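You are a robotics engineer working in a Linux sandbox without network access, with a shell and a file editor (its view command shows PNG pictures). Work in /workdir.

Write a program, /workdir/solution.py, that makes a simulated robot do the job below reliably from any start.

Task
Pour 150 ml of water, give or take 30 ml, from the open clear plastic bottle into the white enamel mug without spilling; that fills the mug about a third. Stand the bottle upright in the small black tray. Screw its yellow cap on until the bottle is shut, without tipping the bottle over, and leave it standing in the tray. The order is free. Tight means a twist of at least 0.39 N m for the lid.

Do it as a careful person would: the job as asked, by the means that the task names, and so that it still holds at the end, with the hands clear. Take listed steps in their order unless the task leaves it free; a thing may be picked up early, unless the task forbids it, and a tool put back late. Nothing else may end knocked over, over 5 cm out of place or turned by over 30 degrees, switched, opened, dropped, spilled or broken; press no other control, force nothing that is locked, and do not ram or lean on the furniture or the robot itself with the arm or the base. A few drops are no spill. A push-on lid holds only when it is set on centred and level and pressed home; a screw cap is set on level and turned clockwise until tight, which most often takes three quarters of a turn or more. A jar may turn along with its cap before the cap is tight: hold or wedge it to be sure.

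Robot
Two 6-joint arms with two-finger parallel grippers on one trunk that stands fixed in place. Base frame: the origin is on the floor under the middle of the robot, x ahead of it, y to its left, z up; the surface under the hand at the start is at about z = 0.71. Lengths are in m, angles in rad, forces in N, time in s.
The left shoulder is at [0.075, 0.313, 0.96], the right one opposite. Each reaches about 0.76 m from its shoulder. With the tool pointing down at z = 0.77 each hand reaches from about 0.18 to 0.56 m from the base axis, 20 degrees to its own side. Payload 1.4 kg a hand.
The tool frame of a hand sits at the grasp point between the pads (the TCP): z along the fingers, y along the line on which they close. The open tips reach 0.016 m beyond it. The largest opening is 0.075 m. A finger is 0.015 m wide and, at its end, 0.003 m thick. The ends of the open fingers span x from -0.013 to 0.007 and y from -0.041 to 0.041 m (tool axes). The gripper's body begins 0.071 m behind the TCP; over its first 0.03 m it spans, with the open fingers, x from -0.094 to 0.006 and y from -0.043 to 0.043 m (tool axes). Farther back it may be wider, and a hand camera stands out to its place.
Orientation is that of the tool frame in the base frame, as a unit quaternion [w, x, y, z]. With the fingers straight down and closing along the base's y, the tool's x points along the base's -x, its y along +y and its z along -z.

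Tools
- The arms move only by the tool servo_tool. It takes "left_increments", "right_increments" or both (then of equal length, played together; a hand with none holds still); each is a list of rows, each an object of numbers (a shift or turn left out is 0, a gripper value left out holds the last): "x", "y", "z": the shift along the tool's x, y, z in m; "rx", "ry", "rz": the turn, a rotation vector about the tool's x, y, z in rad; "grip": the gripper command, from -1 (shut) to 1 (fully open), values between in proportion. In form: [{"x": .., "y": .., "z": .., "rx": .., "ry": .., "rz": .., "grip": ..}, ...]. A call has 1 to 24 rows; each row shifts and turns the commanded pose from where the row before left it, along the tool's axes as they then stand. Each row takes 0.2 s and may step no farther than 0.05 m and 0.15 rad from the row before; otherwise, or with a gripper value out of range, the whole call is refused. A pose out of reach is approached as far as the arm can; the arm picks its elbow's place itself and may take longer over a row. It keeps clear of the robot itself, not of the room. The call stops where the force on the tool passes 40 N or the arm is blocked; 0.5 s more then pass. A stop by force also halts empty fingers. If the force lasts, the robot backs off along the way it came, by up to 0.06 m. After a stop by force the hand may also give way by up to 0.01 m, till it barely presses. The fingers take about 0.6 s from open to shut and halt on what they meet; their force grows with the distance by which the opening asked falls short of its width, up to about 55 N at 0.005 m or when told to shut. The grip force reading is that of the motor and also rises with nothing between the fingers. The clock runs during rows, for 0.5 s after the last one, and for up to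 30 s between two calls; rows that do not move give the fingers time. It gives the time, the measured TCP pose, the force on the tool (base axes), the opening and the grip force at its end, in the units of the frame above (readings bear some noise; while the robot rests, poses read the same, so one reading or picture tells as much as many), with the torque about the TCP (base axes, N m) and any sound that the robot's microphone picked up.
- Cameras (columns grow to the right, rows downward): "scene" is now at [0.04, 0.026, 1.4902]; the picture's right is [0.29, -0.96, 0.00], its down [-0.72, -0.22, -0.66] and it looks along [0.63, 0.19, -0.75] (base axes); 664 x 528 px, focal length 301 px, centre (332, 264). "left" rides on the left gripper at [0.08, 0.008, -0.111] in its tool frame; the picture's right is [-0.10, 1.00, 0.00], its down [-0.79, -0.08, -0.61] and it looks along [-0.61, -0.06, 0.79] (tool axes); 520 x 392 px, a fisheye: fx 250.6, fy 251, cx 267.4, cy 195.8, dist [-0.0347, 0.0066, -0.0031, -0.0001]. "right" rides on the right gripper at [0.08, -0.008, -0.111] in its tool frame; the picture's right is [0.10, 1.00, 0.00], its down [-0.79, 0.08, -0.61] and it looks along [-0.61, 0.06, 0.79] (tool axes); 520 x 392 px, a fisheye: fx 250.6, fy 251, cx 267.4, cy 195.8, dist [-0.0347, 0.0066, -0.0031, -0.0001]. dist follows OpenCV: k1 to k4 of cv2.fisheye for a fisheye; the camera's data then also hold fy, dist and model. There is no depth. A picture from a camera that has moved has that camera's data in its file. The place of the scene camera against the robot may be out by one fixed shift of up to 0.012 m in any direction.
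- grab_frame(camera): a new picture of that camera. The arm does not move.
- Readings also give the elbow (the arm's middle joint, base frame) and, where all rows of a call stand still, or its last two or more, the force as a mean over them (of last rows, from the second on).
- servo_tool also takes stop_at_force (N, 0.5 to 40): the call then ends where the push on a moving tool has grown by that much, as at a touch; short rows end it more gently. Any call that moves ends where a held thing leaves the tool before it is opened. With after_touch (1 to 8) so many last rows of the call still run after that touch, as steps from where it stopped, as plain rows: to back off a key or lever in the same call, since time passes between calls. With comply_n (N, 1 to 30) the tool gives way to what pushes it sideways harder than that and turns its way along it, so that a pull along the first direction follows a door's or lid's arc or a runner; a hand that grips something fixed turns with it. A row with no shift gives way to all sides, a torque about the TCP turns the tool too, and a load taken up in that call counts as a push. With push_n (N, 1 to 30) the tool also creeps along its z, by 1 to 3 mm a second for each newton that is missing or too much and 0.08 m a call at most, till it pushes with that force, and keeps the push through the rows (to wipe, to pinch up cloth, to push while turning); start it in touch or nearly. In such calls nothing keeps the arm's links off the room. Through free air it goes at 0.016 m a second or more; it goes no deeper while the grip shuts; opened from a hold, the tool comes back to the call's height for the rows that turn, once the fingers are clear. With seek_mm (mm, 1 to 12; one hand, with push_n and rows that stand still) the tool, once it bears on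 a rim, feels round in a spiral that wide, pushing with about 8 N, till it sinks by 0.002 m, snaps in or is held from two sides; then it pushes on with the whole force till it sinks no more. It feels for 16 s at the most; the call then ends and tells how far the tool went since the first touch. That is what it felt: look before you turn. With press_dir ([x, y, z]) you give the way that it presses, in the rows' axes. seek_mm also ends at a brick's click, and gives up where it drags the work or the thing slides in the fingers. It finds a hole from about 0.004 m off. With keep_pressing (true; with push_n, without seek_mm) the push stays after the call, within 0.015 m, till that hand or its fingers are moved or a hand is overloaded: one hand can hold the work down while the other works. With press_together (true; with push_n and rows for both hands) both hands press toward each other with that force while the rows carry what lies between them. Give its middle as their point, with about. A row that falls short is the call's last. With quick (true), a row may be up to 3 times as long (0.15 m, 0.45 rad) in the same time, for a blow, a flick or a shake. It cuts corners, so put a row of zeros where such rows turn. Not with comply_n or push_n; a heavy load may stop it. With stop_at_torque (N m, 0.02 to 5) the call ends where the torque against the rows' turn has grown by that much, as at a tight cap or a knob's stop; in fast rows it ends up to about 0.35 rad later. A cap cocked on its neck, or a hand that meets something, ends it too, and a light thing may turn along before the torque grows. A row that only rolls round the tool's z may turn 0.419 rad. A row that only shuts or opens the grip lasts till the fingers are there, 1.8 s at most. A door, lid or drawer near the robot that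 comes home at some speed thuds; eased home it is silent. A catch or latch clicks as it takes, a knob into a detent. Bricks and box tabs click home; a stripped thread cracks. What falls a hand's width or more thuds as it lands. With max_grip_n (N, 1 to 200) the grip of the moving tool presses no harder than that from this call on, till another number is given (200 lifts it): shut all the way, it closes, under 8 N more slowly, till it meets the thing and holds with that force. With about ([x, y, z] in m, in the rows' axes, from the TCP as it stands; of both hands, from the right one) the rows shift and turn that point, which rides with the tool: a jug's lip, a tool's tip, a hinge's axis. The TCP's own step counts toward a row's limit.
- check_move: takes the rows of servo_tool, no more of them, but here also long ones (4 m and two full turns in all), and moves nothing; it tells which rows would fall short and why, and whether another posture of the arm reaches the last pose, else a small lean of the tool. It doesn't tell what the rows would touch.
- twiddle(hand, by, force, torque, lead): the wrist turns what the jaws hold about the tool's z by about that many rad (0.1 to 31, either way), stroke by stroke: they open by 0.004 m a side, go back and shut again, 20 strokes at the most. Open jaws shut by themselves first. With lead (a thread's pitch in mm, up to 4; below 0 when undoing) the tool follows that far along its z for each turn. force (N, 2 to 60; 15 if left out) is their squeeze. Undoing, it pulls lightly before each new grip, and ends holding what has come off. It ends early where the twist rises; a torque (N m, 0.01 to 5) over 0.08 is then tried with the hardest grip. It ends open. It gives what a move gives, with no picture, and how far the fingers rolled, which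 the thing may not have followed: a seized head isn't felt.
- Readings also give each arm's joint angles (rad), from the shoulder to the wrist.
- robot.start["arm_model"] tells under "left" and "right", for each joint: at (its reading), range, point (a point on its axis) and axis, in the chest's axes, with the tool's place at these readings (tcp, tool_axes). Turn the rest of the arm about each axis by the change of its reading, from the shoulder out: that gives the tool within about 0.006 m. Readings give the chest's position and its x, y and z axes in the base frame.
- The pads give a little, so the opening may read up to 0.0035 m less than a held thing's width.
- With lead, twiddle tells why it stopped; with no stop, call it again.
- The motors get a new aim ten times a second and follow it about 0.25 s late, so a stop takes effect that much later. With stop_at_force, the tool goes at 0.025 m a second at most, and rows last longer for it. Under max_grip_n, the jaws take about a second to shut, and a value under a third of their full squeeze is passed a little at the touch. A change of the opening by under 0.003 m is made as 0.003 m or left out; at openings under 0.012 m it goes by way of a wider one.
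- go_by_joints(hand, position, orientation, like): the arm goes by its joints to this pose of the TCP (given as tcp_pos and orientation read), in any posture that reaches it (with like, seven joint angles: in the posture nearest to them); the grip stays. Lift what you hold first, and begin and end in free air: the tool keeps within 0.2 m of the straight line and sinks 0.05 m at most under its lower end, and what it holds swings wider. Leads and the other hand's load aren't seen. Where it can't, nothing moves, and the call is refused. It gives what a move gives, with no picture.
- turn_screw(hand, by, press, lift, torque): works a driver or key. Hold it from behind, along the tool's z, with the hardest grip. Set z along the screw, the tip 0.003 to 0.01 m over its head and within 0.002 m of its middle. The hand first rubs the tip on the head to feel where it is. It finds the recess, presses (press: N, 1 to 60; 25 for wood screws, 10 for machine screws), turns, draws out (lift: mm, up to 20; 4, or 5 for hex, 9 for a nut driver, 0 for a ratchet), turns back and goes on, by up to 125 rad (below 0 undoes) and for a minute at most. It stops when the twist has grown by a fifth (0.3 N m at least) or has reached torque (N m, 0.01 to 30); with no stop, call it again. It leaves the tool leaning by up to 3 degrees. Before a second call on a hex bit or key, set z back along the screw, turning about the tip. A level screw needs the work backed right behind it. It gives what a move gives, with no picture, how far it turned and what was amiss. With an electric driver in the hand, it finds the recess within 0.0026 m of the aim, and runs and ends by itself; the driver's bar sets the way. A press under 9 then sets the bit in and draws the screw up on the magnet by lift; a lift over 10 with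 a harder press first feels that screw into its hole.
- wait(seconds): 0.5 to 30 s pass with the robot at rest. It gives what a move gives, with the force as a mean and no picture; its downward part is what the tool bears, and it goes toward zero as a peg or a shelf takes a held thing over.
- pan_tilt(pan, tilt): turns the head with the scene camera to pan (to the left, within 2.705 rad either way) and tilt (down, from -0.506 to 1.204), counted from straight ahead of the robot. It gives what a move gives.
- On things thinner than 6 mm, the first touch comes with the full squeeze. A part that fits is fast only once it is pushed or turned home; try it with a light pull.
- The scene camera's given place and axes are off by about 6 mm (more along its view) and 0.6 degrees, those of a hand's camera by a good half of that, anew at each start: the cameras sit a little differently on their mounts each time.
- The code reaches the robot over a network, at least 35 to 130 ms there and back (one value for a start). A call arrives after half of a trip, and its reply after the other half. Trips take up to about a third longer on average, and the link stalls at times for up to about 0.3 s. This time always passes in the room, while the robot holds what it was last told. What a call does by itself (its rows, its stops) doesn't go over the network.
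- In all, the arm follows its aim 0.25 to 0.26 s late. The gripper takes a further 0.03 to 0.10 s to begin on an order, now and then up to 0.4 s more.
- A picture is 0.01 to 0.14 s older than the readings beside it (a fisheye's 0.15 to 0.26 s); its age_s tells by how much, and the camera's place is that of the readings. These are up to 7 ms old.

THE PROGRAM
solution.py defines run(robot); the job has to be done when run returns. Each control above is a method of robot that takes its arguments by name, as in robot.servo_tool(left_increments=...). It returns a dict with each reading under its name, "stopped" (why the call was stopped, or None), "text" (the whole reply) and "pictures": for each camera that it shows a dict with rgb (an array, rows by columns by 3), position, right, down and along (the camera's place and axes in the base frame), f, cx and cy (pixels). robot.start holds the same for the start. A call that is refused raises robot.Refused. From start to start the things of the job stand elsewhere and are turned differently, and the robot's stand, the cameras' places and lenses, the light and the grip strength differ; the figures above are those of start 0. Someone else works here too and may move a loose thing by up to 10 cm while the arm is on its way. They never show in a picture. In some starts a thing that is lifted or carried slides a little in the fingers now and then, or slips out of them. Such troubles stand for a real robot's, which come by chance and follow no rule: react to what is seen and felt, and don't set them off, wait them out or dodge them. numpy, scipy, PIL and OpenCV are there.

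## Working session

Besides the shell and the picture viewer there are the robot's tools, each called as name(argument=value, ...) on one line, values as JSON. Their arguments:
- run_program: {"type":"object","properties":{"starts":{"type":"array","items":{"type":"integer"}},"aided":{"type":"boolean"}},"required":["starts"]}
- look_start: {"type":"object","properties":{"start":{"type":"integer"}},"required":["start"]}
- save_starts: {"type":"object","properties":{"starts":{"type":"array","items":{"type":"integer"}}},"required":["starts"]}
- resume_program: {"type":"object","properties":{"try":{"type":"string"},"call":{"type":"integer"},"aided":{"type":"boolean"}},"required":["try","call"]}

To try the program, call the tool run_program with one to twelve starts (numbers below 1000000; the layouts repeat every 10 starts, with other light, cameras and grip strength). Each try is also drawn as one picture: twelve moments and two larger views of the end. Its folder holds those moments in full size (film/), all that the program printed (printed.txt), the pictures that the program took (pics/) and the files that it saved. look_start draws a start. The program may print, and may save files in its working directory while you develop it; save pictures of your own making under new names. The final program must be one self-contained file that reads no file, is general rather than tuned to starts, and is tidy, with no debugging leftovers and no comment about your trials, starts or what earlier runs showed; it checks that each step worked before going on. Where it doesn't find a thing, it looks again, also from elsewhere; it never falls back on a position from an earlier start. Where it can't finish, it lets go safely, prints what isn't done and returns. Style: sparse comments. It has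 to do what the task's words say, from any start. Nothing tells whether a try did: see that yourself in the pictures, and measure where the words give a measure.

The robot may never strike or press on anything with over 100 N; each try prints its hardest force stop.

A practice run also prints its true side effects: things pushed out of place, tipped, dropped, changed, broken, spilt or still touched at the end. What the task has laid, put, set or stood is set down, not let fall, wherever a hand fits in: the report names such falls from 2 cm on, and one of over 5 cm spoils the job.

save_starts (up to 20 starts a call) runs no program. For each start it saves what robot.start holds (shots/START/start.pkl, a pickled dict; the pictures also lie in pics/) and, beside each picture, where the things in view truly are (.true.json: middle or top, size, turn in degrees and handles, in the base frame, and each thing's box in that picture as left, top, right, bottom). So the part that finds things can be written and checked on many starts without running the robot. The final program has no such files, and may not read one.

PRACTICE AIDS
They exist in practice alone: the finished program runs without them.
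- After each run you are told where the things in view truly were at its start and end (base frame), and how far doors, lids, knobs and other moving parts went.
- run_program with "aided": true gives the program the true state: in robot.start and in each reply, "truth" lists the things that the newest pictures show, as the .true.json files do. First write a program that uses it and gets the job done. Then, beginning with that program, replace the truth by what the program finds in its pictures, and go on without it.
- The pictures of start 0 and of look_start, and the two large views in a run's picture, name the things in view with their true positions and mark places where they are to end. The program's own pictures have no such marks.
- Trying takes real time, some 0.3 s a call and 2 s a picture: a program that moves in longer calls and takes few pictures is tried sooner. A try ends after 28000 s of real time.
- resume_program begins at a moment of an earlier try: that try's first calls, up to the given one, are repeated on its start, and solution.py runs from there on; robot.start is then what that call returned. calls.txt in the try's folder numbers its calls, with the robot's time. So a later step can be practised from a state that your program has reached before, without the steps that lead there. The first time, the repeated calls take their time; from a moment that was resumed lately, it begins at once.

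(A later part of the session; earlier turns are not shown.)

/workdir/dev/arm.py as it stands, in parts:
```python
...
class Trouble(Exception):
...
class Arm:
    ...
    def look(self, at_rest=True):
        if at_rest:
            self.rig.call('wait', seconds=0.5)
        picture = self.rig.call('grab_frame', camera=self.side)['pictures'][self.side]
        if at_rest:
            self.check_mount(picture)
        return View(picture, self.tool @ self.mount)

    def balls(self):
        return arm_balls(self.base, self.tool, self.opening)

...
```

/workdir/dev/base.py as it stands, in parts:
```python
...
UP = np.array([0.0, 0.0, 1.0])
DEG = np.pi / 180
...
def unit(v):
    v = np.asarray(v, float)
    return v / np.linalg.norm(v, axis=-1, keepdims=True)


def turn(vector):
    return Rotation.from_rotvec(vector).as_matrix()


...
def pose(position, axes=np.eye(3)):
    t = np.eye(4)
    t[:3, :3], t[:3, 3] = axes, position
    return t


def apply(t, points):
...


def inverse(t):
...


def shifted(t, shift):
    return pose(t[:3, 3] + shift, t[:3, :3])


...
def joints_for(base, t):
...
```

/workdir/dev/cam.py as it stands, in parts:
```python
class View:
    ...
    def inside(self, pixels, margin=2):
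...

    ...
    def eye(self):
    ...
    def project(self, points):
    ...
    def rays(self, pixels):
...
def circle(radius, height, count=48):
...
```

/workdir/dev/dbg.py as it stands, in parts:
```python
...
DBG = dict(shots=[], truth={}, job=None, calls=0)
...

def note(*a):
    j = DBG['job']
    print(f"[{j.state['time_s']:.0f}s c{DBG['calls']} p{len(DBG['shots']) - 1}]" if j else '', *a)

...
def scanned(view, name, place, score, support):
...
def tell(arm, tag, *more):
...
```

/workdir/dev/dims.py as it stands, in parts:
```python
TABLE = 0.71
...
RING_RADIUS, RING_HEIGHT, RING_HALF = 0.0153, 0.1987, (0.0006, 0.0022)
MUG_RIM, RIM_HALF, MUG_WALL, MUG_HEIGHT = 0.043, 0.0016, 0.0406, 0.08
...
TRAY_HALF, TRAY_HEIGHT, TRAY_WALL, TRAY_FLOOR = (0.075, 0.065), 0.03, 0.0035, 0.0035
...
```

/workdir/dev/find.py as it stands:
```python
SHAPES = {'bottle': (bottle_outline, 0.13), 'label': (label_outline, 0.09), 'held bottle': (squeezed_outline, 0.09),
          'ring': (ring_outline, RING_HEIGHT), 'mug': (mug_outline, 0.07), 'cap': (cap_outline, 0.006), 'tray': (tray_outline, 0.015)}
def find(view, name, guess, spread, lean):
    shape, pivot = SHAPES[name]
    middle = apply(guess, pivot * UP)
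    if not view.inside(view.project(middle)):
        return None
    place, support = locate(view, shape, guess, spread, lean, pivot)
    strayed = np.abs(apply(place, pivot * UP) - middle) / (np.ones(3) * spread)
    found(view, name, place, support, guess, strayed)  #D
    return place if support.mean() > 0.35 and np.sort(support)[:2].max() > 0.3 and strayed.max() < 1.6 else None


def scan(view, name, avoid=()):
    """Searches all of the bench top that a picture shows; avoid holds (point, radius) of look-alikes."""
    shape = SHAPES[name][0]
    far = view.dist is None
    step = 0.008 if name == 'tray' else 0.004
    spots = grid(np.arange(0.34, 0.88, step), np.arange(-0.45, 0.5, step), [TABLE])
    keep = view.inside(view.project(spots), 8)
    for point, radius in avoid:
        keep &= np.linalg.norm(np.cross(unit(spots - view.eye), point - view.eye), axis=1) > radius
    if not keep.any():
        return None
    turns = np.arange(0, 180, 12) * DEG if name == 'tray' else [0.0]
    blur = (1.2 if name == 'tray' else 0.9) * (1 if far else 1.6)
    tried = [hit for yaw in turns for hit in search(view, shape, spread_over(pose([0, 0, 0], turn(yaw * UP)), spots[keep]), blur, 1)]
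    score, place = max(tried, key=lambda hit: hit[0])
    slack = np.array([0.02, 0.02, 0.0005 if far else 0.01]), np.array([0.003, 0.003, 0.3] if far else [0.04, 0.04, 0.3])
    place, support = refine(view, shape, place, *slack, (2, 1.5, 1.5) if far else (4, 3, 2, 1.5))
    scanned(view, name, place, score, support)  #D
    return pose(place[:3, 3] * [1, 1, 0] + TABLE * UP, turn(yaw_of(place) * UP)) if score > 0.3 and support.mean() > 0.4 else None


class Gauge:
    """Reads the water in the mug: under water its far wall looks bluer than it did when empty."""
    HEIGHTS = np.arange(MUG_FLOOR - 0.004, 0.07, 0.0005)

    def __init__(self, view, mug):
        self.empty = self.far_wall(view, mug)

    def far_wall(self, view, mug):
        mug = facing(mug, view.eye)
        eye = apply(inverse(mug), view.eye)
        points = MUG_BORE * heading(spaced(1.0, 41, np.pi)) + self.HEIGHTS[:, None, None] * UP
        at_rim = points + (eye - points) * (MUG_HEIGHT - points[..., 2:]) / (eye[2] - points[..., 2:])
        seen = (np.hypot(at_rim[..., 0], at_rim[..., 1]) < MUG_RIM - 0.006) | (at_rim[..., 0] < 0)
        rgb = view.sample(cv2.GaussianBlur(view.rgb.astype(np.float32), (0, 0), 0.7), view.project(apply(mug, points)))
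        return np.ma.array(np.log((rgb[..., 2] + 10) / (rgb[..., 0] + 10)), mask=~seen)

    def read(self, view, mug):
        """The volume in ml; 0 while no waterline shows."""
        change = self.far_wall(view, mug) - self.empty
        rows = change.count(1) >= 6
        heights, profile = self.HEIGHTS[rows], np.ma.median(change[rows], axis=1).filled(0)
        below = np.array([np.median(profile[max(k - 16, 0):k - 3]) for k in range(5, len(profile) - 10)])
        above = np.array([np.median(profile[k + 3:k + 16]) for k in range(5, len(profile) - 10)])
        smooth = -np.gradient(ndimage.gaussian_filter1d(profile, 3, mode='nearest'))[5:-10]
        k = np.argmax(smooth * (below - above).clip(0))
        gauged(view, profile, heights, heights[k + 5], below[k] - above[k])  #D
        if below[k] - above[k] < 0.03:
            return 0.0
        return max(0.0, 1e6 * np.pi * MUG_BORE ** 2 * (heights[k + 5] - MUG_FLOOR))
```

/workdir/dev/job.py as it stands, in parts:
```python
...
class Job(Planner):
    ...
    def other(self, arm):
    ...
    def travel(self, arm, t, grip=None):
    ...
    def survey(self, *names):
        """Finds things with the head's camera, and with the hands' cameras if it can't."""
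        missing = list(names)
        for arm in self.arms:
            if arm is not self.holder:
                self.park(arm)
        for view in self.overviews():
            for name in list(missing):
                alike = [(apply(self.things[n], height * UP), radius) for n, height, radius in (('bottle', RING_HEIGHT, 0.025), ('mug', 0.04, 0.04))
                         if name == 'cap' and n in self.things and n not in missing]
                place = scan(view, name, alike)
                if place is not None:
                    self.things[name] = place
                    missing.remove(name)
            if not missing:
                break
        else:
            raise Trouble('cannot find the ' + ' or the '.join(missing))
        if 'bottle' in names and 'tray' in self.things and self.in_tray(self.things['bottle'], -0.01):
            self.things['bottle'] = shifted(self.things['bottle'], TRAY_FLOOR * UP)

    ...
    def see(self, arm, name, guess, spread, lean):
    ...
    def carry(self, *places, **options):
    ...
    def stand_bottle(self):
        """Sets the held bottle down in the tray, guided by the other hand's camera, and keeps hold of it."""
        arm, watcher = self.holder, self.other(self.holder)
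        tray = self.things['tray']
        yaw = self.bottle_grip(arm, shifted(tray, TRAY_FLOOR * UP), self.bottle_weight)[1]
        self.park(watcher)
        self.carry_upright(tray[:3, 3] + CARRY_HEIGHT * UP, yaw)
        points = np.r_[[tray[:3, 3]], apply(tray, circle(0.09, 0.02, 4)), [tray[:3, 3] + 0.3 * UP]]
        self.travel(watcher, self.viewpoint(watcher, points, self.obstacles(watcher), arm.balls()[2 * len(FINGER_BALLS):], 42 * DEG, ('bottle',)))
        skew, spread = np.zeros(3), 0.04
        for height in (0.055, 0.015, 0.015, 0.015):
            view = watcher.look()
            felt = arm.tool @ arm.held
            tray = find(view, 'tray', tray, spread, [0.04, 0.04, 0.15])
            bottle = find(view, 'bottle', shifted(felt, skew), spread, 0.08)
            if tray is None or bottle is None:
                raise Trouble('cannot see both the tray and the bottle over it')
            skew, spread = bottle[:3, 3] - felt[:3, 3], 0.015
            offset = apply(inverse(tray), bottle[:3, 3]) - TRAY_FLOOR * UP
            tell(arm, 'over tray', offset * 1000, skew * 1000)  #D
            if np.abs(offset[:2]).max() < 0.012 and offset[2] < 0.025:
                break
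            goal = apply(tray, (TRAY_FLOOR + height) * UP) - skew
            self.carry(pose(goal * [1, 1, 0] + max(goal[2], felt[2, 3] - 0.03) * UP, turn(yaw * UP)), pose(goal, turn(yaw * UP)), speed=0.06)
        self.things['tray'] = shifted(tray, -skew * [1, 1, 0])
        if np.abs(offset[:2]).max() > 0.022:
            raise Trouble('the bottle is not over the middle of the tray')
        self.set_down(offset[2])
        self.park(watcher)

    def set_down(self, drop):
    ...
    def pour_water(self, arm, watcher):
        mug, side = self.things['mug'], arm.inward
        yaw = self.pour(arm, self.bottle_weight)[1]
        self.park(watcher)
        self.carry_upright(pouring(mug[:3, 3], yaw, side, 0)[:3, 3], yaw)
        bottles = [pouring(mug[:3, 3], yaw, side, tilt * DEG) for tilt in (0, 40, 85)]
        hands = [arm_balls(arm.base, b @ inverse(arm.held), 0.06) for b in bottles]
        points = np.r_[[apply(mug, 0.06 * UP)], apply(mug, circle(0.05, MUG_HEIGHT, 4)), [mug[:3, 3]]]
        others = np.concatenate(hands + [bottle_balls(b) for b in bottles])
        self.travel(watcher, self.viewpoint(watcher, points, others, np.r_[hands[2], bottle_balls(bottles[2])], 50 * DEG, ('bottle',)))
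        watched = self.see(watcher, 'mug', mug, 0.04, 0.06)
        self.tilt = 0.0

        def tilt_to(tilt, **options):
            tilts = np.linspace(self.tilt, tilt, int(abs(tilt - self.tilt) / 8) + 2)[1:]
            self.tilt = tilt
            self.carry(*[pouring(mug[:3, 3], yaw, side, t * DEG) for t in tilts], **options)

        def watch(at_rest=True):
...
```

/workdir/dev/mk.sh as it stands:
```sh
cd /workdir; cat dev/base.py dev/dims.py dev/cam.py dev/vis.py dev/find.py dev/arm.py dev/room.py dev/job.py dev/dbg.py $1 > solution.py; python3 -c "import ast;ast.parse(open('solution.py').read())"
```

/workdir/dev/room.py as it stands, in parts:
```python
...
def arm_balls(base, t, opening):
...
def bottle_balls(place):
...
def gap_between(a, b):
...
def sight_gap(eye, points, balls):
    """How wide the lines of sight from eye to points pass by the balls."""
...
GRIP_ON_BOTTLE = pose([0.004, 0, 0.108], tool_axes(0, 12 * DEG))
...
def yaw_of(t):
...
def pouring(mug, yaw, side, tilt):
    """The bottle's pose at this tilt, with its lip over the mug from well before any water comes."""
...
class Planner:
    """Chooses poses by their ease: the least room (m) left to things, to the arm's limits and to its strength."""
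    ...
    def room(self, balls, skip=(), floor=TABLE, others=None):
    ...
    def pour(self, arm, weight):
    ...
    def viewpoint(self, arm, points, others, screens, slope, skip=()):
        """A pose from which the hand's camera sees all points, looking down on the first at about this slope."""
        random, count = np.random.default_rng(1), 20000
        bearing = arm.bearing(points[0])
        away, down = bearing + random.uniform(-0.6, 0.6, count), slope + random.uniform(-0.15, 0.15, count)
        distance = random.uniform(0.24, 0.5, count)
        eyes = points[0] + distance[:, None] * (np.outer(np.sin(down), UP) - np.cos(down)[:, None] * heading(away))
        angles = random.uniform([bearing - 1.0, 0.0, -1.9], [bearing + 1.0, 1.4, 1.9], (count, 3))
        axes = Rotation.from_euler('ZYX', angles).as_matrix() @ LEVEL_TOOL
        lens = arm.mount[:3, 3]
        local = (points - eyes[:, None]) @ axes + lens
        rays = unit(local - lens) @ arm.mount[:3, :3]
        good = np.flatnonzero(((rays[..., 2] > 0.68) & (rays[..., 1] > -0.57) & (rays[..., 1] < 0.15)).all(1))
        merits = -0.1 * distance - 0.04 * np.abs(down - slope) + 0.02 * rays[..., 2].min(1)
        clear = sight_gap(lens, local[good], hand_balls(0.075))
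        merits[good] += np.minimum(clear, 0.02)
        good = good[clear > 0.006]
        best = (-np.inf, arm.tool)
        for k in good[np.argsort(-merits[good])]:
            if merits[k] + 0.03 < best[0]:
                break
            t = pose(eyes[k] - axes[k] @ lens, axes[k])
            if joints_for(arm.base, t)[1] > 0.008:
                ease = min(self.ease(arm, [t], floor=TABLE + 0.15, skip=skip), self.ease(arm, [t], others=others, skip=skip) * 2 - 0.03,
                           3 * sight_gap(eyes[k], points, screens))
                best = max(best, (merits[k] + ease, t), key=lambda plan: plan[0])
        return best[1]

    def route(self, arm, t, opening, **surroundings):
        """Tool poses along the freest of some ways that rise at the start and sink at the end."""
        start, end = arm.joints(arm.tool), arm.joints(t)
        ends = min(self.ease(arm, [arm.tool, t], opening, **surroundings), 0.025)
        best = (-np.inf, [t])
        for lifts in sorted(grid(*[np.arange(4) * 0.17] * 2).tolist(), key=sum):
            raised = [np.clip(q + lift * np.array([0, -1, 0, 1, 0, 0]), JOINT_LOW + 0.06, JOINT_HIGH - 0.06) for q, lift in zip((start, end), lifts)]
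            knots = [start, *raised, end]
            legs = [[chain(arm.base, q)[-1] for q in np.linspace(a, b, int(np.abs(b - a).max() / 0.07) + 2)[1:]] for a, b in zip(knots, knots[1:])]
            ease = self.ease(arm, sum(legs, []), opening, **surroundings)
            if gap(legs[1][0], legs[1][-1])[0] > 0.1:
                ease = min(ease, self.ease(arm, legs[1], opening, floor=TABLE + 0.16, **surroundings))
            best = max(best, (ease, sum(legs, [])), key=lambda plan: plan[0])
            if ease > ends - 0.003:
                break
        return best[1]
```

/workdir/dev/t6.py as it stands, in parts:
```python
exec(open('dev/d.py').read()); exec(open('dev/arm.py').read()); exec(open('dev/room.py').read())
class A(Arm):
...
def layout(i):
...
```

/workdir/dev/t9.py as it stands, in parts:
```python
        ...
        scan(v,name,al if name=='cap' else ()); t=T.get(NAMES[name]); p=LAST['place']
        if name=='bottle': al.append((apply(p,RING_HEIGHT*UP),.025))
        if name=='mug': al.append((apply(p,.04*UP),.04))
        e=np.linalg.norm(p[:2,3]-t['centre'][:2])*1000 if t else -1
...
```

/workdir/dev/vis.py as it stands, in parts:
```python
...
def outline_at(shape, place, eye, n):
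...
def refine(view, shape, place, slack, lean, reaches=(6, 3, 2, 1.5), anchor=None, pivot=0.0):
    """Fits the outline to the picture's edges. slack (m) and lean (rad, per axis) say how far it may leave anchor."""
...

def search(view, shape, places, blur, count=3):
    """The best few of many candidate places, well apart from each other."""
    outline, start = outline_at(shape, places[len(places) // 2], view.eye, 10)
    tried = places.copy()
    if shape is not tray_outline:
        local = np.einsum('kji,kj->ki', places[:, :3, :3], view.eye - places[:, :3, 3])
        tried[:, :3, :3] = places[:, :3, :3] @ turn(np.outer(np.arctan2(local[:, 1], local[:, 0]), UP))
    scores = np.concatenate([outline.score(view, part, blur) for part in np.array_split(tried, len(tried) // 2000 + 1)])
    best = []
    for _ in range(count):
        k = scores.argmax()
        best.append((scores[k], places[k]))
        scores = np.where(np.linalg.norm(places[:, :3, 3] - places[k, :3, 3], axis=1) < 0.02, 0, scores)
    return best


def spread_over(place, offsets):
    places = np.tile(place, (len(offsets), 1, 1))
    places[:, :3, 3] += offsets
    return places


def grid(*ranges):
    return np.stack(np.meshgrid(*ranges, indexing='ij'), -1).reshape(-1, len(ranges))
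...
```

```bash
cd /workdir; python3 - <<'E'
s=open('dev/room.py').read()
s=s.replace("count = np.random.default_rng(1), 20000","count = np.random.default_rng(1), 40000")
s=s.replace("slope + random.uniform(-0.15, 0.15, count)","slope + random.uniform(-0.1, 0.1, count)")
s=s.replace("random.uniform(0.24, 0.5, count)","random.uniform(0.18, 0.5, count)")
s=s.replace("merits = -0.1 * distance - 0.04 * np.abs(down - slope) + 0.02 * rays[..., 2].min(1)","merits = -0.2 * distance - 0.04 * np.abs(down - slope) + 0.02 * rays[..., 2].min(1)")
s=s.replace('''    def route(self''','''    def view_of_mug(self, watcher, arm, yaw):
        mug = self.things['mug']
        bottles = [pouring(mug[:3, 3], yaw, arm.inward, tilt * DEG) for tilt in (0, 40, 65, 85)]
        moving = [np.r_[arm_balls(arm.base, b @ GRIP_ON_BOTTLE, 0.06), bottle_balls(b)] for b in bottles]
        points = apply(mug, np.r_[[0.06 * UP, 0 * UP], circle(0.045, MUG_HEIGHT, 6)])
        return self.viewpoint(watcher, points, np.concatenate(moving), moving[-1], 43 * DEG, ('bottle',))

    def route(self''')
open('dev/room.py','w').write(s)
s=open('dev/job.py').read()
a=s.index("        bottles = [pouring(mug[:3, 3], yaw, side, tilt * DEG) for tilt in (0, 40, 85)]"); b=s.index("        watched = self.see(watcher")
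s=s[:a]+"        self.travel(watcher, self.view_of_mug(watcher, arm, yaw))\n"+s[b:]
open('dev/job.py','w').write(s)
E
cat > dev/t15.py <<'E'
src=open('dev/t6.py').read().split("if __name__")[0]; exec(src)
for i in range(10):
    P=Planner(); P.things=layout(i); line=f'L{i}'
    for a,w in ((L,R),(R,L)):
        e,yaw=P.pour(a,4.8); t0=time.time(); t=P.view_of_mug(w,a,yaw); v=t@w.mount; m=P.things['mug'][:3,3]+.06*UP; d=m-v[:3,3]
        r=unit(d)@v[:3,:3]
        bottles = [pouring(P.things['mug'][:3, 3], yaw, a.inward, tilt * DEG) for tilt in (0, 40, 65, 85)]
        moving = [np.r_[arm_balls(a.base, b @ GRIP_ON_BOTTLE, 0.06), bottle_balls(b)] for b in bottles]
        pts=apply(P.things['mug'], np.r_[[0.06 * UP, 0 * UP], circle(0.045, MUG_HEIGHT, 6)])
        line+=f' | {a.side[0]} ease {e*1000:.0f} d {np.linalg.norm(d):.2f} slope {-np.arcsin(unit(d)[2])/DEG:.0f} az {(np.arctan2(d[1],d[0])-yaw-a.inward*np.pi/2)/DEG:.0f} ray {r[0]:.2f},{r[1]:.2f} gap {gap_between(arm_balls(w.base,t,.075),np.concatenate(moving))*1000:.0f} sight {sight_gap(v[:3,3],pts,moving[-1])*1000:.0f} m {joints_for(w.base,t)[1]*1000:.0f} {time.time()-t0:.1f}s'
    print(line)
E
python3 dev/t15.py
```

```text
L0 | l ease 19 d 0.24 slope 40 az 117 ray 0.11,-0.37 gap 27 sight 2 m 16 3.1s | r ease 20 d 0.22 slope 38 az -107 ray -0.34,-0.43 gap 32 sight 1 m 16 1.9s
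L1 | l ease -11 d 0.24 slope 43 az 103 ray -0.49,-0.33 gap 25 sight -2 m 43 2.0s | r ease 9 d 0.30 slope 40 az -111 ray 0.47,-0.41 gap 72 sight -1 m 27 2.0s
L2 | l ease 8 d 0.20 slope 45 az 117 ray 0.33,-0.44 gap 41 sight 3 m 27 1.7s | r ease 20 d 0.27 slope 40 az -107 ray -0.09,-0.43 gap 55 sight 0 m 61 1.7s
L3 | l ease 19 d 0.26 slope 39 az 99 ray 0.01,-0.30 gap 31 sight -2 m 16 2.7s | r ease 19 d 0.30 slope 38 az -101 ray 0.09,-0.29 gap 38 sight -1 m 19 3.7s
L4 | l ease -66 d 0.31 slope 42 az 130 ray -0.50,-0.39 gap 77 sight 6 m 21 2.3s | r ease 20 d 0.33 slope 37 az -96 ray 0.18,-0.39 gap 57 sight -4 m 10 1.4s
L5 | l ease -23 d 0.27 slope 40 az 111 ray -0.41,-0.34 gap 29 sight 1 m 26 2.3s | r ease 19 d 0.33 slope 37 az -92 ray 0.18,-0.39 gap 43 sight -7 m 36 1.8s
L6 | l ease 19 d 0.24 slope 37 az 121 ray 0.39,-0.33 gap 47 sight 3 m 45 3.0s | r ease 20 d 0.22 slope 38 az -114 ray -0.34,-0.43 gap 47 sight 5 m 16 1.6s
L7 | l ease -11 d 0.24 slope 43 az 103 ray -0.49,-0.33 gap 25 sight -2 m 43 2.1s | r ease 9 d 0.30 slope 40 az -111 ray 0.47,-0.41 gap 72 sight -1 m 27 2.5s
L8 | l ease -22 d 0.32 slope 40 az 124 ray -0.06,-0.36 gap 94 sight 6 m 22 1.9s | r ease 19 d 0.33 slope 37 az -92 ray 0.18,-0.39 gap 45 sight -6 m 61 2.6s
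L9 | l ease -11 d 0.24 slope 43 az 103 ray -0.49,-0.33 gap 25 sight -2 m 43 2.2s | r ease 9 d 0.30 slope 40 az -111 ray 0.47,-0.41 gap 72 sight -1 m 27 2.5s
```

```bash
cd /workdir; python3 dev/v.py 020 "[46,47,45]" 3 520 tray; cp dev/m0.png dev/m1.png;  python3 dev/v.py 020 "[46,47,45]" 3 520 tray raw; python3 -c "
import cv2,numpy as np
cv2.imwrite('dev/m0.png',np.r_[cv2.imread('dev/m1.png'),cv2.imread('dev/m0.png')])"
```

```text
(no output)
```

View /workdir/dev/m0.png

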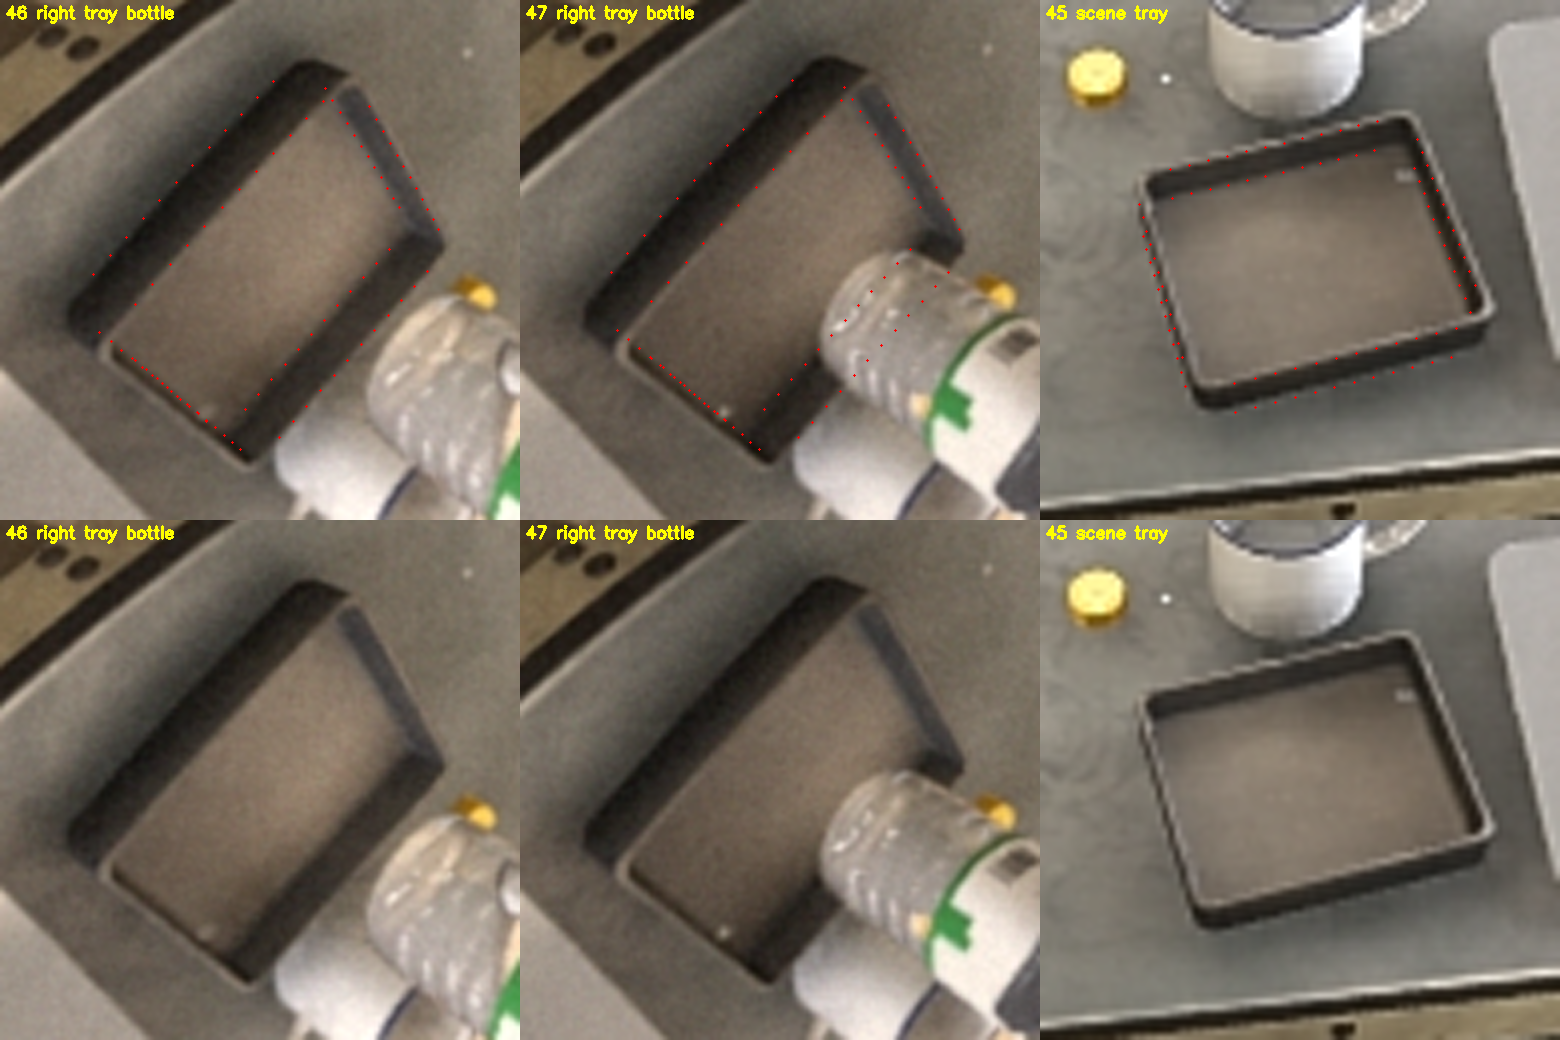

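```bash
cd /workdir; python3 - <<'E'
s=open('dev/find.py').read()
s=s.replace("support.mean() > 0.35 and np.sort(support)[:2].max() > 0.3","min(support.mean(), np.median(support)) > 0.33")
a=s.index("def scan("); b=s.index("class Gauge")
s=s[:a]+'''def scan(view, name, avoid):
    """Searches all of the bench top that a picture shows, but for what lies behind the balls to avoid."""
    shape, pivot = SHAPES[name]
    far = view.dist is None
    step = 0.008 if name == 'tray' else 0.004
    spots = grid(np.arange(0.34, 0.88, step), np.arange(-0.45, 0.5, step), [TABLE])
    spots = spots[view.inside(view.project(spots), 8)]
    rays = unit(spots + pivot * UP - view.eye)
    for ball in avoid:
        clear = np.linalg.norm(np.cross(rays, ball[:3] - view.eye), axis=1) > ball[3]
        spots, rays = spots[clear], rays[clear]
    if not len(spots):
        return None
    turns = np.arange(0, 180, 12) * DEG if name == 'tray' else [0.0]
    places = np.concatenate([spread_over(pose([0, 0, 0], turn(yaw * UP)), spots) for yaw in turns])
    slack = np.array([0.02, 0.02, 0.0005 if far else 0.01]), np.array([0.003, 0.003, 0.3] if far else [0.04, 0.04, 0.3])
    hits = [(score, *refine(view, shape, place, *slack, (2, 1.5, 1.5) if far else (4, 3, 2, 1.5)))
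            for score, place in search(view, shape, places, (1.2 if name == 'tray' else 0.9) * (1 if far else 1.6))]
    score, place, support = max(hits, key=lambda hit: hit[0] * hit[2].mean())
    scanned(view, name, place, score, support)  #D
    if score < 0.25 or support.mean() < 0.4:
        return None
    return pose(place[:3, 3] * [1, 1, 0] + TABLE * UP, turn(yaw_of(place) * UP))


'''+s[b:]
open('dev/find.py','w').write(s)

s=open('dev/vis.py').read()
a=s.index("def search("); b=s.index("def spread_over")
s=s[:a]+'''def search(view, shape, places, blur, count=3):
    """The best few of many candidate places, well apart from each other."""
    eyes = np.einsum('kji,kj->ki', places[:, :3, :3], view.eye - places[:, :3, 3])
    tried, scores = places.copy(), np.zeros(len(places))
    if shape is tray_outline:
        kinds = (eyes[:, :2] > TRAY_HALF) @ [1, 2] + (-eyes[:, :2] > TRAY_HALF) @ [4, 8]
    else:
        kinds = np.round(np.arctan2(eyes[:, 2], np.hypot(eyes[:, 0], eyes[:, 1])) / 0.2)
        tried[:, :3, :3] = places[:, :3, :3] @ turn(np.outer(np.arctan2(eyes[:, 1], eyes[:, 0]), UP))
    for kind in np.unique(kinds):
        alike = np.flatnonzero(kinds == kind)
        outline = outline_at(shape, places[alike[len(alike) // 2]], view.eye, 10)[0]
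        for part in np.array_split(alike, len(alike) // 2000 + 1):
            scores[part] = outline.score(view, tried[part], blur)
    best = []
    for _ in range(count):
        k = scores.argmax()
        best.append((scores[k], places[k]))
        scores = np.where(np.linalg.norm(places[:, :3, 3] - places[k, :3, 3], axis=1) < 0.03, 0, scores)
    return best


'''+s[b:]
open('dev/vis.py','w').write(s)

s=open('dev/room.py').read()
s=s.replace("3 * sight_gap(eyes[k], points, screens))","sight_gap(eyes[k], points[:1], screens))")
s=s.replace("points = apply(mug, np.r_[[0.06 * UP, 0 * UP], circle(0.045, MUG_HEIGHT, 6)])","points = apply(mug, np.r_[[0.07 * UP, 0 * UP], circle(0.045, MUG_HEIGHT, 6)])")
open('dev/room.py','w').write(s)

s=open('dev/job.py').read()
s=s.replace('''                alike = [(apply(self.things[n], height * UP), radius) for n, height, radius in (('bottle', RING_HEIGHT, 0.025), ('mug', 0.04, 0.04))
                         if name == 'cap' and n in self.things and n not in missing]
                place = scan(view, name, alike)
''','''                avoid = [ball for arm in self.arms for ball in arm.balls() if np.linalg.norm(ball[:3] - view.eye) > 0.3]
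                if name == 'cap':
                    avoid += [(*apply(self.things['bottle'], RING_HEIGHT * UP), 0.025), (*apply(self.things['mug'], 0.04 * UP), 0.04)]
                place = scan(view, name, avoid)
''')
a=s.index("        skew, spread = np.zeros(3), 0.04"); b=s.index("        self.set_down(offset[2])")
s=s[:a]+'''        skew, spread = np.zeros(3), 0.04
        for height in (0.055, 0.015, 0.015, 0.015):
            view = watcher.look()
            felt = arm.tool @ arm.held
            tray = find(view, 'tray', tray, spread, [0.04, 0.04, 0.15])
            bottle = find(view, 'bottle', shifted(felt, skew), spread, 0.08)
            if tray is None or bottle is None:
                raise Trouble('cannot see both the tray and the bottle over it')
            skew, spread = bottle[:3, 3] - felt[:3, 3], 0.015
            sight = apply(tray, 0.015 * UP) - view.eye
            middle = view.eye + sight * (TABLE + 0.015 + skew[2] - view.eye[2]) / sight[2] - skew
            self.things['tray'] = pose(middle - 0.015 * UP, turn(yaw_of(tray) * UP))
            offset = apply(inverse(self.things['tray']), felt[:3, 3]) - TRAY_FLOOR * UP
            tell(arm, 'over tray', offset * 1000, skew * 1000, middle * 1000)  #D
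            if np.abs(offset[:2]).max() < 0.012 and offset[2] < 0.025:
                break
            goal = apply(self.things['tray'], (TRAY_FLOOR + height) * UP)
            self.carry(pose(goal * [1, 1, 0] + max(goal[2], felt[2, 3] - 0.03) * UP, turn(yaw * UP)), pose(goal, turn(yaw * UP)), speed=0.06)
        if np.abs(offset[:2]).max() > 0.022:
            raise Trouble('the bottle is not over the middle of the tray')
'''+s[b:]
open('dev/job.py','w').write(s)
s=open('dev/t9.py').read()
s=s.replace("al.append((apply(p,RING_HEIGHT*UP),.025))","al.append(np.r_[apply(p,RING_HEIGHT*UP),.025])").replace("al.append((apply(p,.04*UP),.04))","al.append(np.r_[apply(p,.04*UP),.04])")
open('dev/t9.py','w').write(s)
E
sed -i 's/avoid += \[(\*apply(self.things\[.bottle.\], RING_HEIGHT \* UP), 0.025), (\*apply(self.things\[.mug.\], 0.04 \* UP), 0.04)\]/avoid += [np.r_[apply(self.things["bottle"], RING_HEIGHT * UP), 0.025], np.r_[apply(self.things["mug"], 0.04 * UP), 0.04]]/; s/"bottle"/'"'bottle'"'/g; s/"mug"/'"'mug'"'/g' dev/job.py; grep -n "avoid" dev/job.py; (python3 dev/t15.py &  time python3 dev/t9.py; wait); sh dev/mk.sh
```

```text
46:                avoid = [ball for arm in self.arms for ball in arm.balls() if np.linalg.norm(ball[:3] - view.eye) > 0.3]
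48:                    avoid += [np.r_[apply(self.things['bottle'], RING_HEIGHT * UP), 0.025], np.r_[apply(self.things['mug'], 0.04 * UP), 0.04]]
49:                place = scan(view, name, avoid)
L0 | l ease 19 d 0.28 slope 44 az 110 ray 0.14,-0.40 gap 47 sight -3 m 37 1.6s | r ease 20 d 0.28 slope 45 az -128 ray 0.45,-0.42 gap 53 sight -5 m 22 0.6s
L1 | l ease -11 d 0.27 slope 46 az 103 ray -0.18,-0.37 gap 40 sight -5 m 32 0.9s | r ease 9 d 0.31 slope 41 az -111 ray 0.50,-0.41 gap 76 sight -2 m 26 0.7s
L2 | l ease 8 d 0.24 slope 39 az 124 ray 0.37,-0.36 gap 51 sight 5 m 45 0.7s | r ease 20 d 0.31 slope 43 az -122 ray 0.48,-0.32 gap 47 sight -3 m 22 0.7s
L3 | l ease 19 d 0.33 slope 41 az 110 ray -0.08,-0.36 gap 83 sight -4 m 23 1.3s | r ease 19 d 0.33 slope 43 az -116 ray 0.54,-0.29 gap 84 sight -3 m 19 1.2s
L4 | l ease -66 d 0.31 slope 46 az 126 ray -0.51,-0.27 gap 66 sight 5 m 33 1.1s | r ease 20 d 0.33 slope 41 az -104 ray 0.52,-0.39 gap 87 sight -7 m 26 0.7s
L5 | l ease -23 d 0.31 slope 46 az 115 ray -0.51,-0.27 gap 62 sight -2 m 23 1.2s | r ease 19 d 0.33 slope 41 az -99 ray 0.52,-0.39 gap 74 sight -9 m 29 0.9s
L6 | l ease 19 d 0.24 slope 39 az 121 ray 0.37,-0.36 gap 49 sight 2 m 43 0.9s | r ease 20 d 0.28 slope 45 az -135 ray 0.45,-0.42 gap 56 sight -4 m 23 0.5s
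L7 | l ease -11 d 0.27 slope 46 az 103 ray -0.18,-0.37 gap 40 sight -5 m 32 0.9s | r ease 9 d 0.31 slope 41 az -111 ray 0.50,-0.41 gap 76 sight -2 m 26 0.8s
L8 | l ease -22 d 0.27 slope 46 az 108 ray -0.18,-0.37 gap 47 sight -0 m 49 0.9s | r ease 19 d 0.33 slope 41 az -100 ray 0.52,-0.39 gap 77 sight -7 m 29 1.1s
L9 | l ease -11 d 0.27 slope 46 az 103 ray -0.18,-0.37 gap 40 sight -5 m 32 0.8s | r ease 9 d 0.31 slope 41 az -111 ray 0.50,-0.41 gap 76 sight -2 m 26 0.9s
 0 | bottle 0.47 e1 [0.82 0.46 0.58] | tray 0.41 e2 [0.86 1.   1.   0.99] | mug 0.46 e13 [0.63 0.54 0.92] | cap 0.78 e1 [0.97 1.   0.78]
 1 | bottle 0.58 e10 [0.72 0.76 0.86] | tray 0.46 e9 [1.   0.23 1.   0.91] | mug 0.51 e24 [0.71 0.56 0.86] | cap 0.86 e-1 [1. 1. 1.]
 2 | bottle 0.53 e18 [0.95 0.53 0.71] | tray 0.30 e14 [0.41 0.96 0.71 1.  ] | mug 0.54 e27 [0.61 0.66 0.83] | cap 0.86 e19 [1. 1. 1.]
 3 | bottle 0.46 e23 [0.5  0.48 0.6 ] | tray 0.40 e17 [0.95 0.42 1.   0.42] | mug 0.48 e24 [0.43 0.38 0.83] | cap 0.79 e-1 [0.99 0.95 0.93]
 4 | bottle 0.44 e18 [0.5  0.45 0.76] | tray 0.31 e13 [1.   0.55 1.   0.5 ] | mug 0.54 e26 [0.65 0.64 0.84] | cap 0.83 e-1 [1.   1.   0.98]
 5 | bottle 0.44 e3 [0.34 0.63 0.49] | tray 0.51 e3 [0.19 0.96 0.99 0.99] | mug 0.41 e15 [0.54 0.48 0.86] | cap 0.84 e2 [1. 1. 1.]
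 6 | bottle 0.60 e20 [0.92 0.75 0.92] | tray 0.28 e21 [1.   0.49 1.   0.5 ] | mug 0.53 e29 [0.75 0.64 0.74] | cap 0.78 e25 [1.   1.   0.83]
 7 | bottle 0.38 e8 [0.53 0.48 0.69] | tray 0.44 e13 [0.97 1.   0.12 1.  ] | mug 0.37 e9 [0.54 0.55 0.86] | cap 0.71 e-1 [0.92 1.   0.48]
 8 | bottle 0.54 e12 [0.91 0.72 0.62] | tray 0.28 e10 [1.   0.75 1.   0.19] | mug 0.45 e19 [0.6  0.66 0.86] | cap 0.83 e-1 [1. 1. 1.]
 9 | bottle 0.48 e17 [0.73 0.43 0.62] | tray 0.28 e11 [0.08 0.84 0.94 0.99] | mug 0.41 e20 [0.54 0.48 0.89] | cap 0.82 e-1 [0.99 1.   0.93]
10 | bottle 0.52 e11 [0.82 0.56 0.66] | tray 0.39 e6 [0.89 1.   1.   1.  ] | mug 0.55 e21 [0.75 0.72 0.94] | cap 0.83 e8 [1.   1.   0.96]
11 | bottle 0.38 e597 [0.15 0.46 0.31] | tray 0.40 e26 [1.   0.17 1.   1.  ] | mug 0.45 e40 [0.61 0.56 0.88] | cap 0.79 e-1 [0.99 1.   0.82]
12 | bottle 0.50 e3 [0.67 0.48 0.47] | tray 0.37 e5 [0.55 1.   0.96 1.  ] | mug 0.53 e16 [0.79 0.66 0.81] | cap 0.81 e4 [1.   1.   0.98]
13 | bottle 0.53 e14 [0.52 0.48 0.72] | tray 0.66 e9 [1.   0.56 1.   0.99] | mug 0.56 e23 [0.59 0.69 0.93] | cap 0.82 e-1 [1.   0.97 0.98]
14 | bottle 0.43 e19 [0.39 0.37 0.74] | tray 0.29 e10 [1.   0.07 1.   0.46] | mug 0.21 e59 [0.55 0.28 0.08] | cap 0.85 e-1 [1. 1. 1.]
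15 | bottle 0.53 e10 [0.48 0.67 0.75] | tray 0.42 e11 [0.26 0.98 0.98 0.98] | mug 0.39 e19 [0.5  0.23 0.85] | cap 0.77 e15 [0.89 0.96 0.83]
16 | bottle 0.39 e12 [0.17 0.64 0.59] | tray 0.30 e13 [1.   0.12 1.   0.5 ] | mug 0.49 e27 [0.64 0.44 0.76] | cap 0.82 e13 [1.   1.   0.96]
17 | bottle 0.48 e13 [0.57 0.43 0.69] | tray 0.47 e4 [0.79 0.99 0.39 1.  ] | mug 0.37 e14 [0.55 0.5  0.87] | cap 0.77 e-1 [0.96 0.88 0.89]
18 | bottle 0.56 e6 [0.9  0.66 0.56] | tray 0.28 e5 [0.87 0.5  1.   0.19] | mug 0.47 e9 [0.56 0.52 0.84] | cap 0.84 e6 [1. 1. 1.]
19 | bottle 0.50 e21 [0.7  0.45 0.57] | tray 0.43 e16 [0.28 0.87 0.5  1.  ] | mug 0.44 e30 [0.55 0.48 0.86] | cap 0.79 e-1 [0.94 0.98 0.89]
real	1m20.843s
user	1m37.705s
sys	0m2.112s
```

```bash
cd /workdir; sed -i 's/if score < 0.25 or support.mean() < 0.4:/if score < 0.15 or support.mean() < 0.4:/' dev/find.py; python3 - <<'E'
s=open('dev/dbg.py').read()
s=s.replace('''def note(*a):
    j = DBG['job']
    print(f"[{j.state['time_s']:.0f}s c{DBG['calls']} p{len(DBG['shots']) - 1}]" if j else '', *a)''','''LOG = open('log.txt', 'w')
def note(*a):
    j = DBG['job']
    print(f"[{j.state['time_s']:.0f}s c{DBG['calls']} p{len(DBG['shots']) - 1}]" if j else '', *a, file=LOG, flush=True)''')
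open('dev/dbg.py','w').write(s)
E
sh dev/mk.sh
```

```text
(no output)
```

run_program(starts=[0], aided=true)

```text
start 0: the program crashed; ended at 123 s after 111 calls; force stops 0; side effects: water bottle is still touched; picture: runs/021_start0/film.png
truly, at the start (base frame, m): water bottle middle [0.539, 0.193, 0.816], turned -158.0 degrees; enamel mug middle [0.624, -0.088, 0.75], turned -89.0 degrees; small tray middle [0.489, -0.07, 0.725], turned 99.0 degrees; scrap scale tare button middle [0.429, -0.32, 0.729], slid to -0.0 (shut 0.0, open 0.002); scrap scale middle [0.515, -0.265, 0.719], turned -90.0 degrees; finished copper bundle middle [0.5, -0.46, 0.737], turned -105.0 degrees; copper bin middle [0.52, -0.455, 0.752], turned -90.0 degrees; finished copper bundle middle [0.585, -0.45, 0.737], turned -80.0 degrees; copper wire ball middle [0.421, 0.487, 0.728], turned -62.0 degrees; plain winding frame middle [0.5, 0.581, 0.791], turned -53.0 degrees; plastic bin middle [0.52, -0.625, 0.752], turned -90.0 degrees; nearly stripped stator middle [0.533, 0.606, 0.791], turned -53.0 degrees; pliers handle middle [0.769, -0.212, 0.721], turned to 0.0 degrees (shut 0.0, open 32.0); copper wire middle [0.557, 0.544, 0.771]; terminal winding frame middle [0.566, 0.631, 0.792], turned -53.0 degrees; lid middle [0.62, 0.03, 0.716], turned -90.0 degrees
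truly, at the end (base frame, m): water bottle middle [0.539, -0.064, 0.875], turned 134.0 degrees; enamel mug middle [0.624, -0.088, 0.75], turned -89.0 degrees; small tray middle [0.489, -0.07, 0.725], turned 99.0 degrees; lid middle [0.62, 0.03, 0.716], turned -90.0 degrees; scrap scale middle [0.515, -0.265, 0.719], turned -90.0 degrees; scrap scale tare button middle [0.429, -0.32, 0.729], slid to -0.0 (shut 0.0, open 0.002); pliers handle middle [0.769, -0.212, 0.721], turned to 0.0 degrees (shut 0.0, open 32.0); combination pliers middle [0.815, -0.222, 0.72], turned -138.0 degrees; finished copper bundle middle [0.585, -0.45, 0.737], turned -80.0 degrees; copper bin middle [0.52, -0.455, 0.752], turned -90.0 degrees; finished copper bundle middle [0.5, -0.46, 0.737], turned -105.0 degrees
truly, parts that move: scrap scale tare button slides from 0 (shut) to 2 (open) mm: -0 at the start, -0 to -0 on the way, -0 at the end; pliers handle turns from 0 (shut) to 32 (open) degrees: 0 at the start, 0 to 0 on the way, 0 at the end
Traceback (most recent call last):
  File "solution.py", line 1241, in run
    job.close_bottle()
    ~~~~~~~~~~~~~~~~^^
  File "solution.py", line 1149, in close_bottle
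    self.fetch_cap()
    ~~~~~~~~~~~~~~^^
  File "solution.py", line 1106, in fetch_cap
    self.put_bottle_away()
    ~~~~~~~~~~~~~~~~~~~~^^
  File "solution.py", line 1014, in put_bottle_away
    self.stand_bottle()
    ~~~~~~~~~~~~~~~~~^^
  File "solution.py", line 979, in stand_bottle
    raise Trouble('cannot see both the tray and the bottle over it')
<run_path>.Trouble: cannot see both the tray and the bottle over it
```

```bash
cd /workdir; cat > dev/pl.sh <<'E'
# pour log, compact
grep -E "tilt|volume|level" $1/log.txt | sed 's/  */ /g; s/^\[\([0-9]*\)s c[0-9]* \(p[0-9]*\)\]/\1 \2/' | awk '/tilt/{printf "\n%s %s t%s/%s/%s ",$1,$2,$4,$6,$8; match($0,/W [-0-9.]*/); printf "%s ",substr($0,RSTART,RLENGTH)} /level/{printf "L%s c%s ",$4,$6} /volume/{printf "V%s %s",$4,$5}'; echo
E
sh dev/pl.sh runs/021_start0; tail -12 runs/021_start0/log.txt; python3 dev/v.py 021 "[7,22,26,30,34,36,37,38]" 4 390 mug raw
```

```text
53 p7 t54.0/53.8/53 W 4.00 
55 p8 t59.0/58.9/58 W 3.67 L12.5 c0.011 V0 step
56 p9 t63.5/63.5/62 W 3.61 L2.0 c0.009 V0 step
57 p10 t67.6/67.8/67 W 3.95 L30.0 c0.006 V0 step
58 p11 t70.3/70.0/69 W 3.05 L12.5 c0.016 V0 step
59 p12 t72.3/71.8/71 W 3.46 L13.0 c0.011 V0 step
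60 p13 t73.8/74.4/73 W 2.99 L30.5 c0.015 V0 step
61 p14 t75.0/74.5/73 W 3.34 L31.5 c0.010 V0 step
62 p15 t76.0/76.4/75 W 3.11 L14.0 c0.011 V0 step
63 p16 t76.9/77.2/76 W 2.92 L31.0 c0.011 V0 step
64 p17 t77.8/77.5/76 W 3.33 L1.5 c0.004 V0 step
66 p18 t78.5/78.7/78 W 3.53 L2.5 c0.011 V0 step
66 p19 t79.3/79.1/78 W 3.54 L30.0 c0.007 V0 step
68 p20 t79.9/80.0/79 W 3.45 L1.5 c0.006 V0 step
69 p21 t80.6/80.1/79 W 3.23 L1.5 c0.019 V0 step
70 p22 t81.2/81.7/80 W 3.09 L2.0 c0.024 V0 step
71 p23 t81.8/82.0/81 W 3.01 L4.0 c0.047 V5 step
72 p24 t82.4/82.1/81 W 3.15 L10.0 c0.069 V34 step
73 p25 t82.9/82.9/82 W 3.27 L10.5 c0.076 V36 step
74 p26 t83.5/83.5/82 W 3.17 L12.5 c0.080 V46 step
75 p27 t84.0/84.0/83 W 3.23 L14.5 c0.076 V56 step
76 p28 t84.5/84.5/83 W 3.15 L14.5 c0.084 V56 step
77 p29 t85.0/85.1/84 W 3.32 L16.0 c0.086 V63 step
78 p30 t85.6/85.7/85 W 3.48 L19.5 c0.070 V80 step
79 p31 t86.0/86.0/85 W 3.21 L22.5 c0.061 V95 step
80 p32 t86.2/86.4/85 W 2.94 L25.5 c0.057 V109 step
81 p33 t86.3/86.0/85 W 3.05 L29.0 c0.079 V126 step
82 p34 t86.4/86.7/85 W 3.28 L27.5 c0.061 V119 step
84 p35 t86.8/86.5/85 W 2.14 L29.0 c0.066 V126 step
85 p36 t86.9/86.7/85 W 2.58 L30.5 c0.075 V133 step
86 p37 t87.0/87.5/86 W 2.61 L30.0 c0.072 V131 step
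87 p38 t87.3/87.0/86 W 1.84 L32.0 c0.056 V141 step
89 p39 t75.3/75.7/75 W 2.99 L35.0 c0.067 Vvolume 155.2690700013728
[89s c98 p39] tilt 75.3 read 75.7 true 75 lip [ -2.44  11.28 167.01] true [ -7.19  12.34 165.49] W 2.99 lead 23
[89s c98 p39]     level 35.0 contrast 0.067
[89s c98 p39] final volume 155.2690700013728
[103s c103 p40]   scan tray [486.54 -70.09] score 0.33 [0.51 0.96 1.   0.99] err [-2.46 -0.09]
[103s c103 p40]   scan mug [623.63 -73.26] score 0.49 [0.64 0.54 0.94] err [-0.37 14.74]
[103s c103 p40]   scan cap [618.   30.8] score 0.76 [0.89 1.   0.77] err [-2.   0.8]
[103s c103 p40] cap plans [(np.float64(0.024), 0, False), (np.float64(0.016), 0, True), (np.float64(0.004), 1, False), (np.float64(0.003), 1, True)]
[119s c108 p41]   tray [497.47 -62.45 733.83] moved [10.93  7.64  8.83] sup [0.5  0.77 0.92 0.8 ] stray 0.3
[119s c108 p41]   bottle [505.11 -67.11 899.44] moved [ 20.25   3.51 -43.12] sup [0.   0.5  0.64] stray 1.1
[119s c108 p41] over tray left [488.1 -74.9 920.3] err [-1.64 -0.58  2.57] W 2.62 lead 25 w 0.0598 [ 0.94 60.04 99.06] [ 19.37   1.8  -43.1 ] [544.68 -62.77 725.  ]
[123s c111 p42]   tray [498.12 -62.99 733.81] moved [ 0.65 -0.54 -0.02] sup [0.37 0.56 0.91 0.66] stray 0.0
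[123s c111 p42]   bottle [569.8  -60.29 853.36] moved [ 6.66  0.95 -2.43] sup [0.01 0.5  0.28] stray 0.4
```

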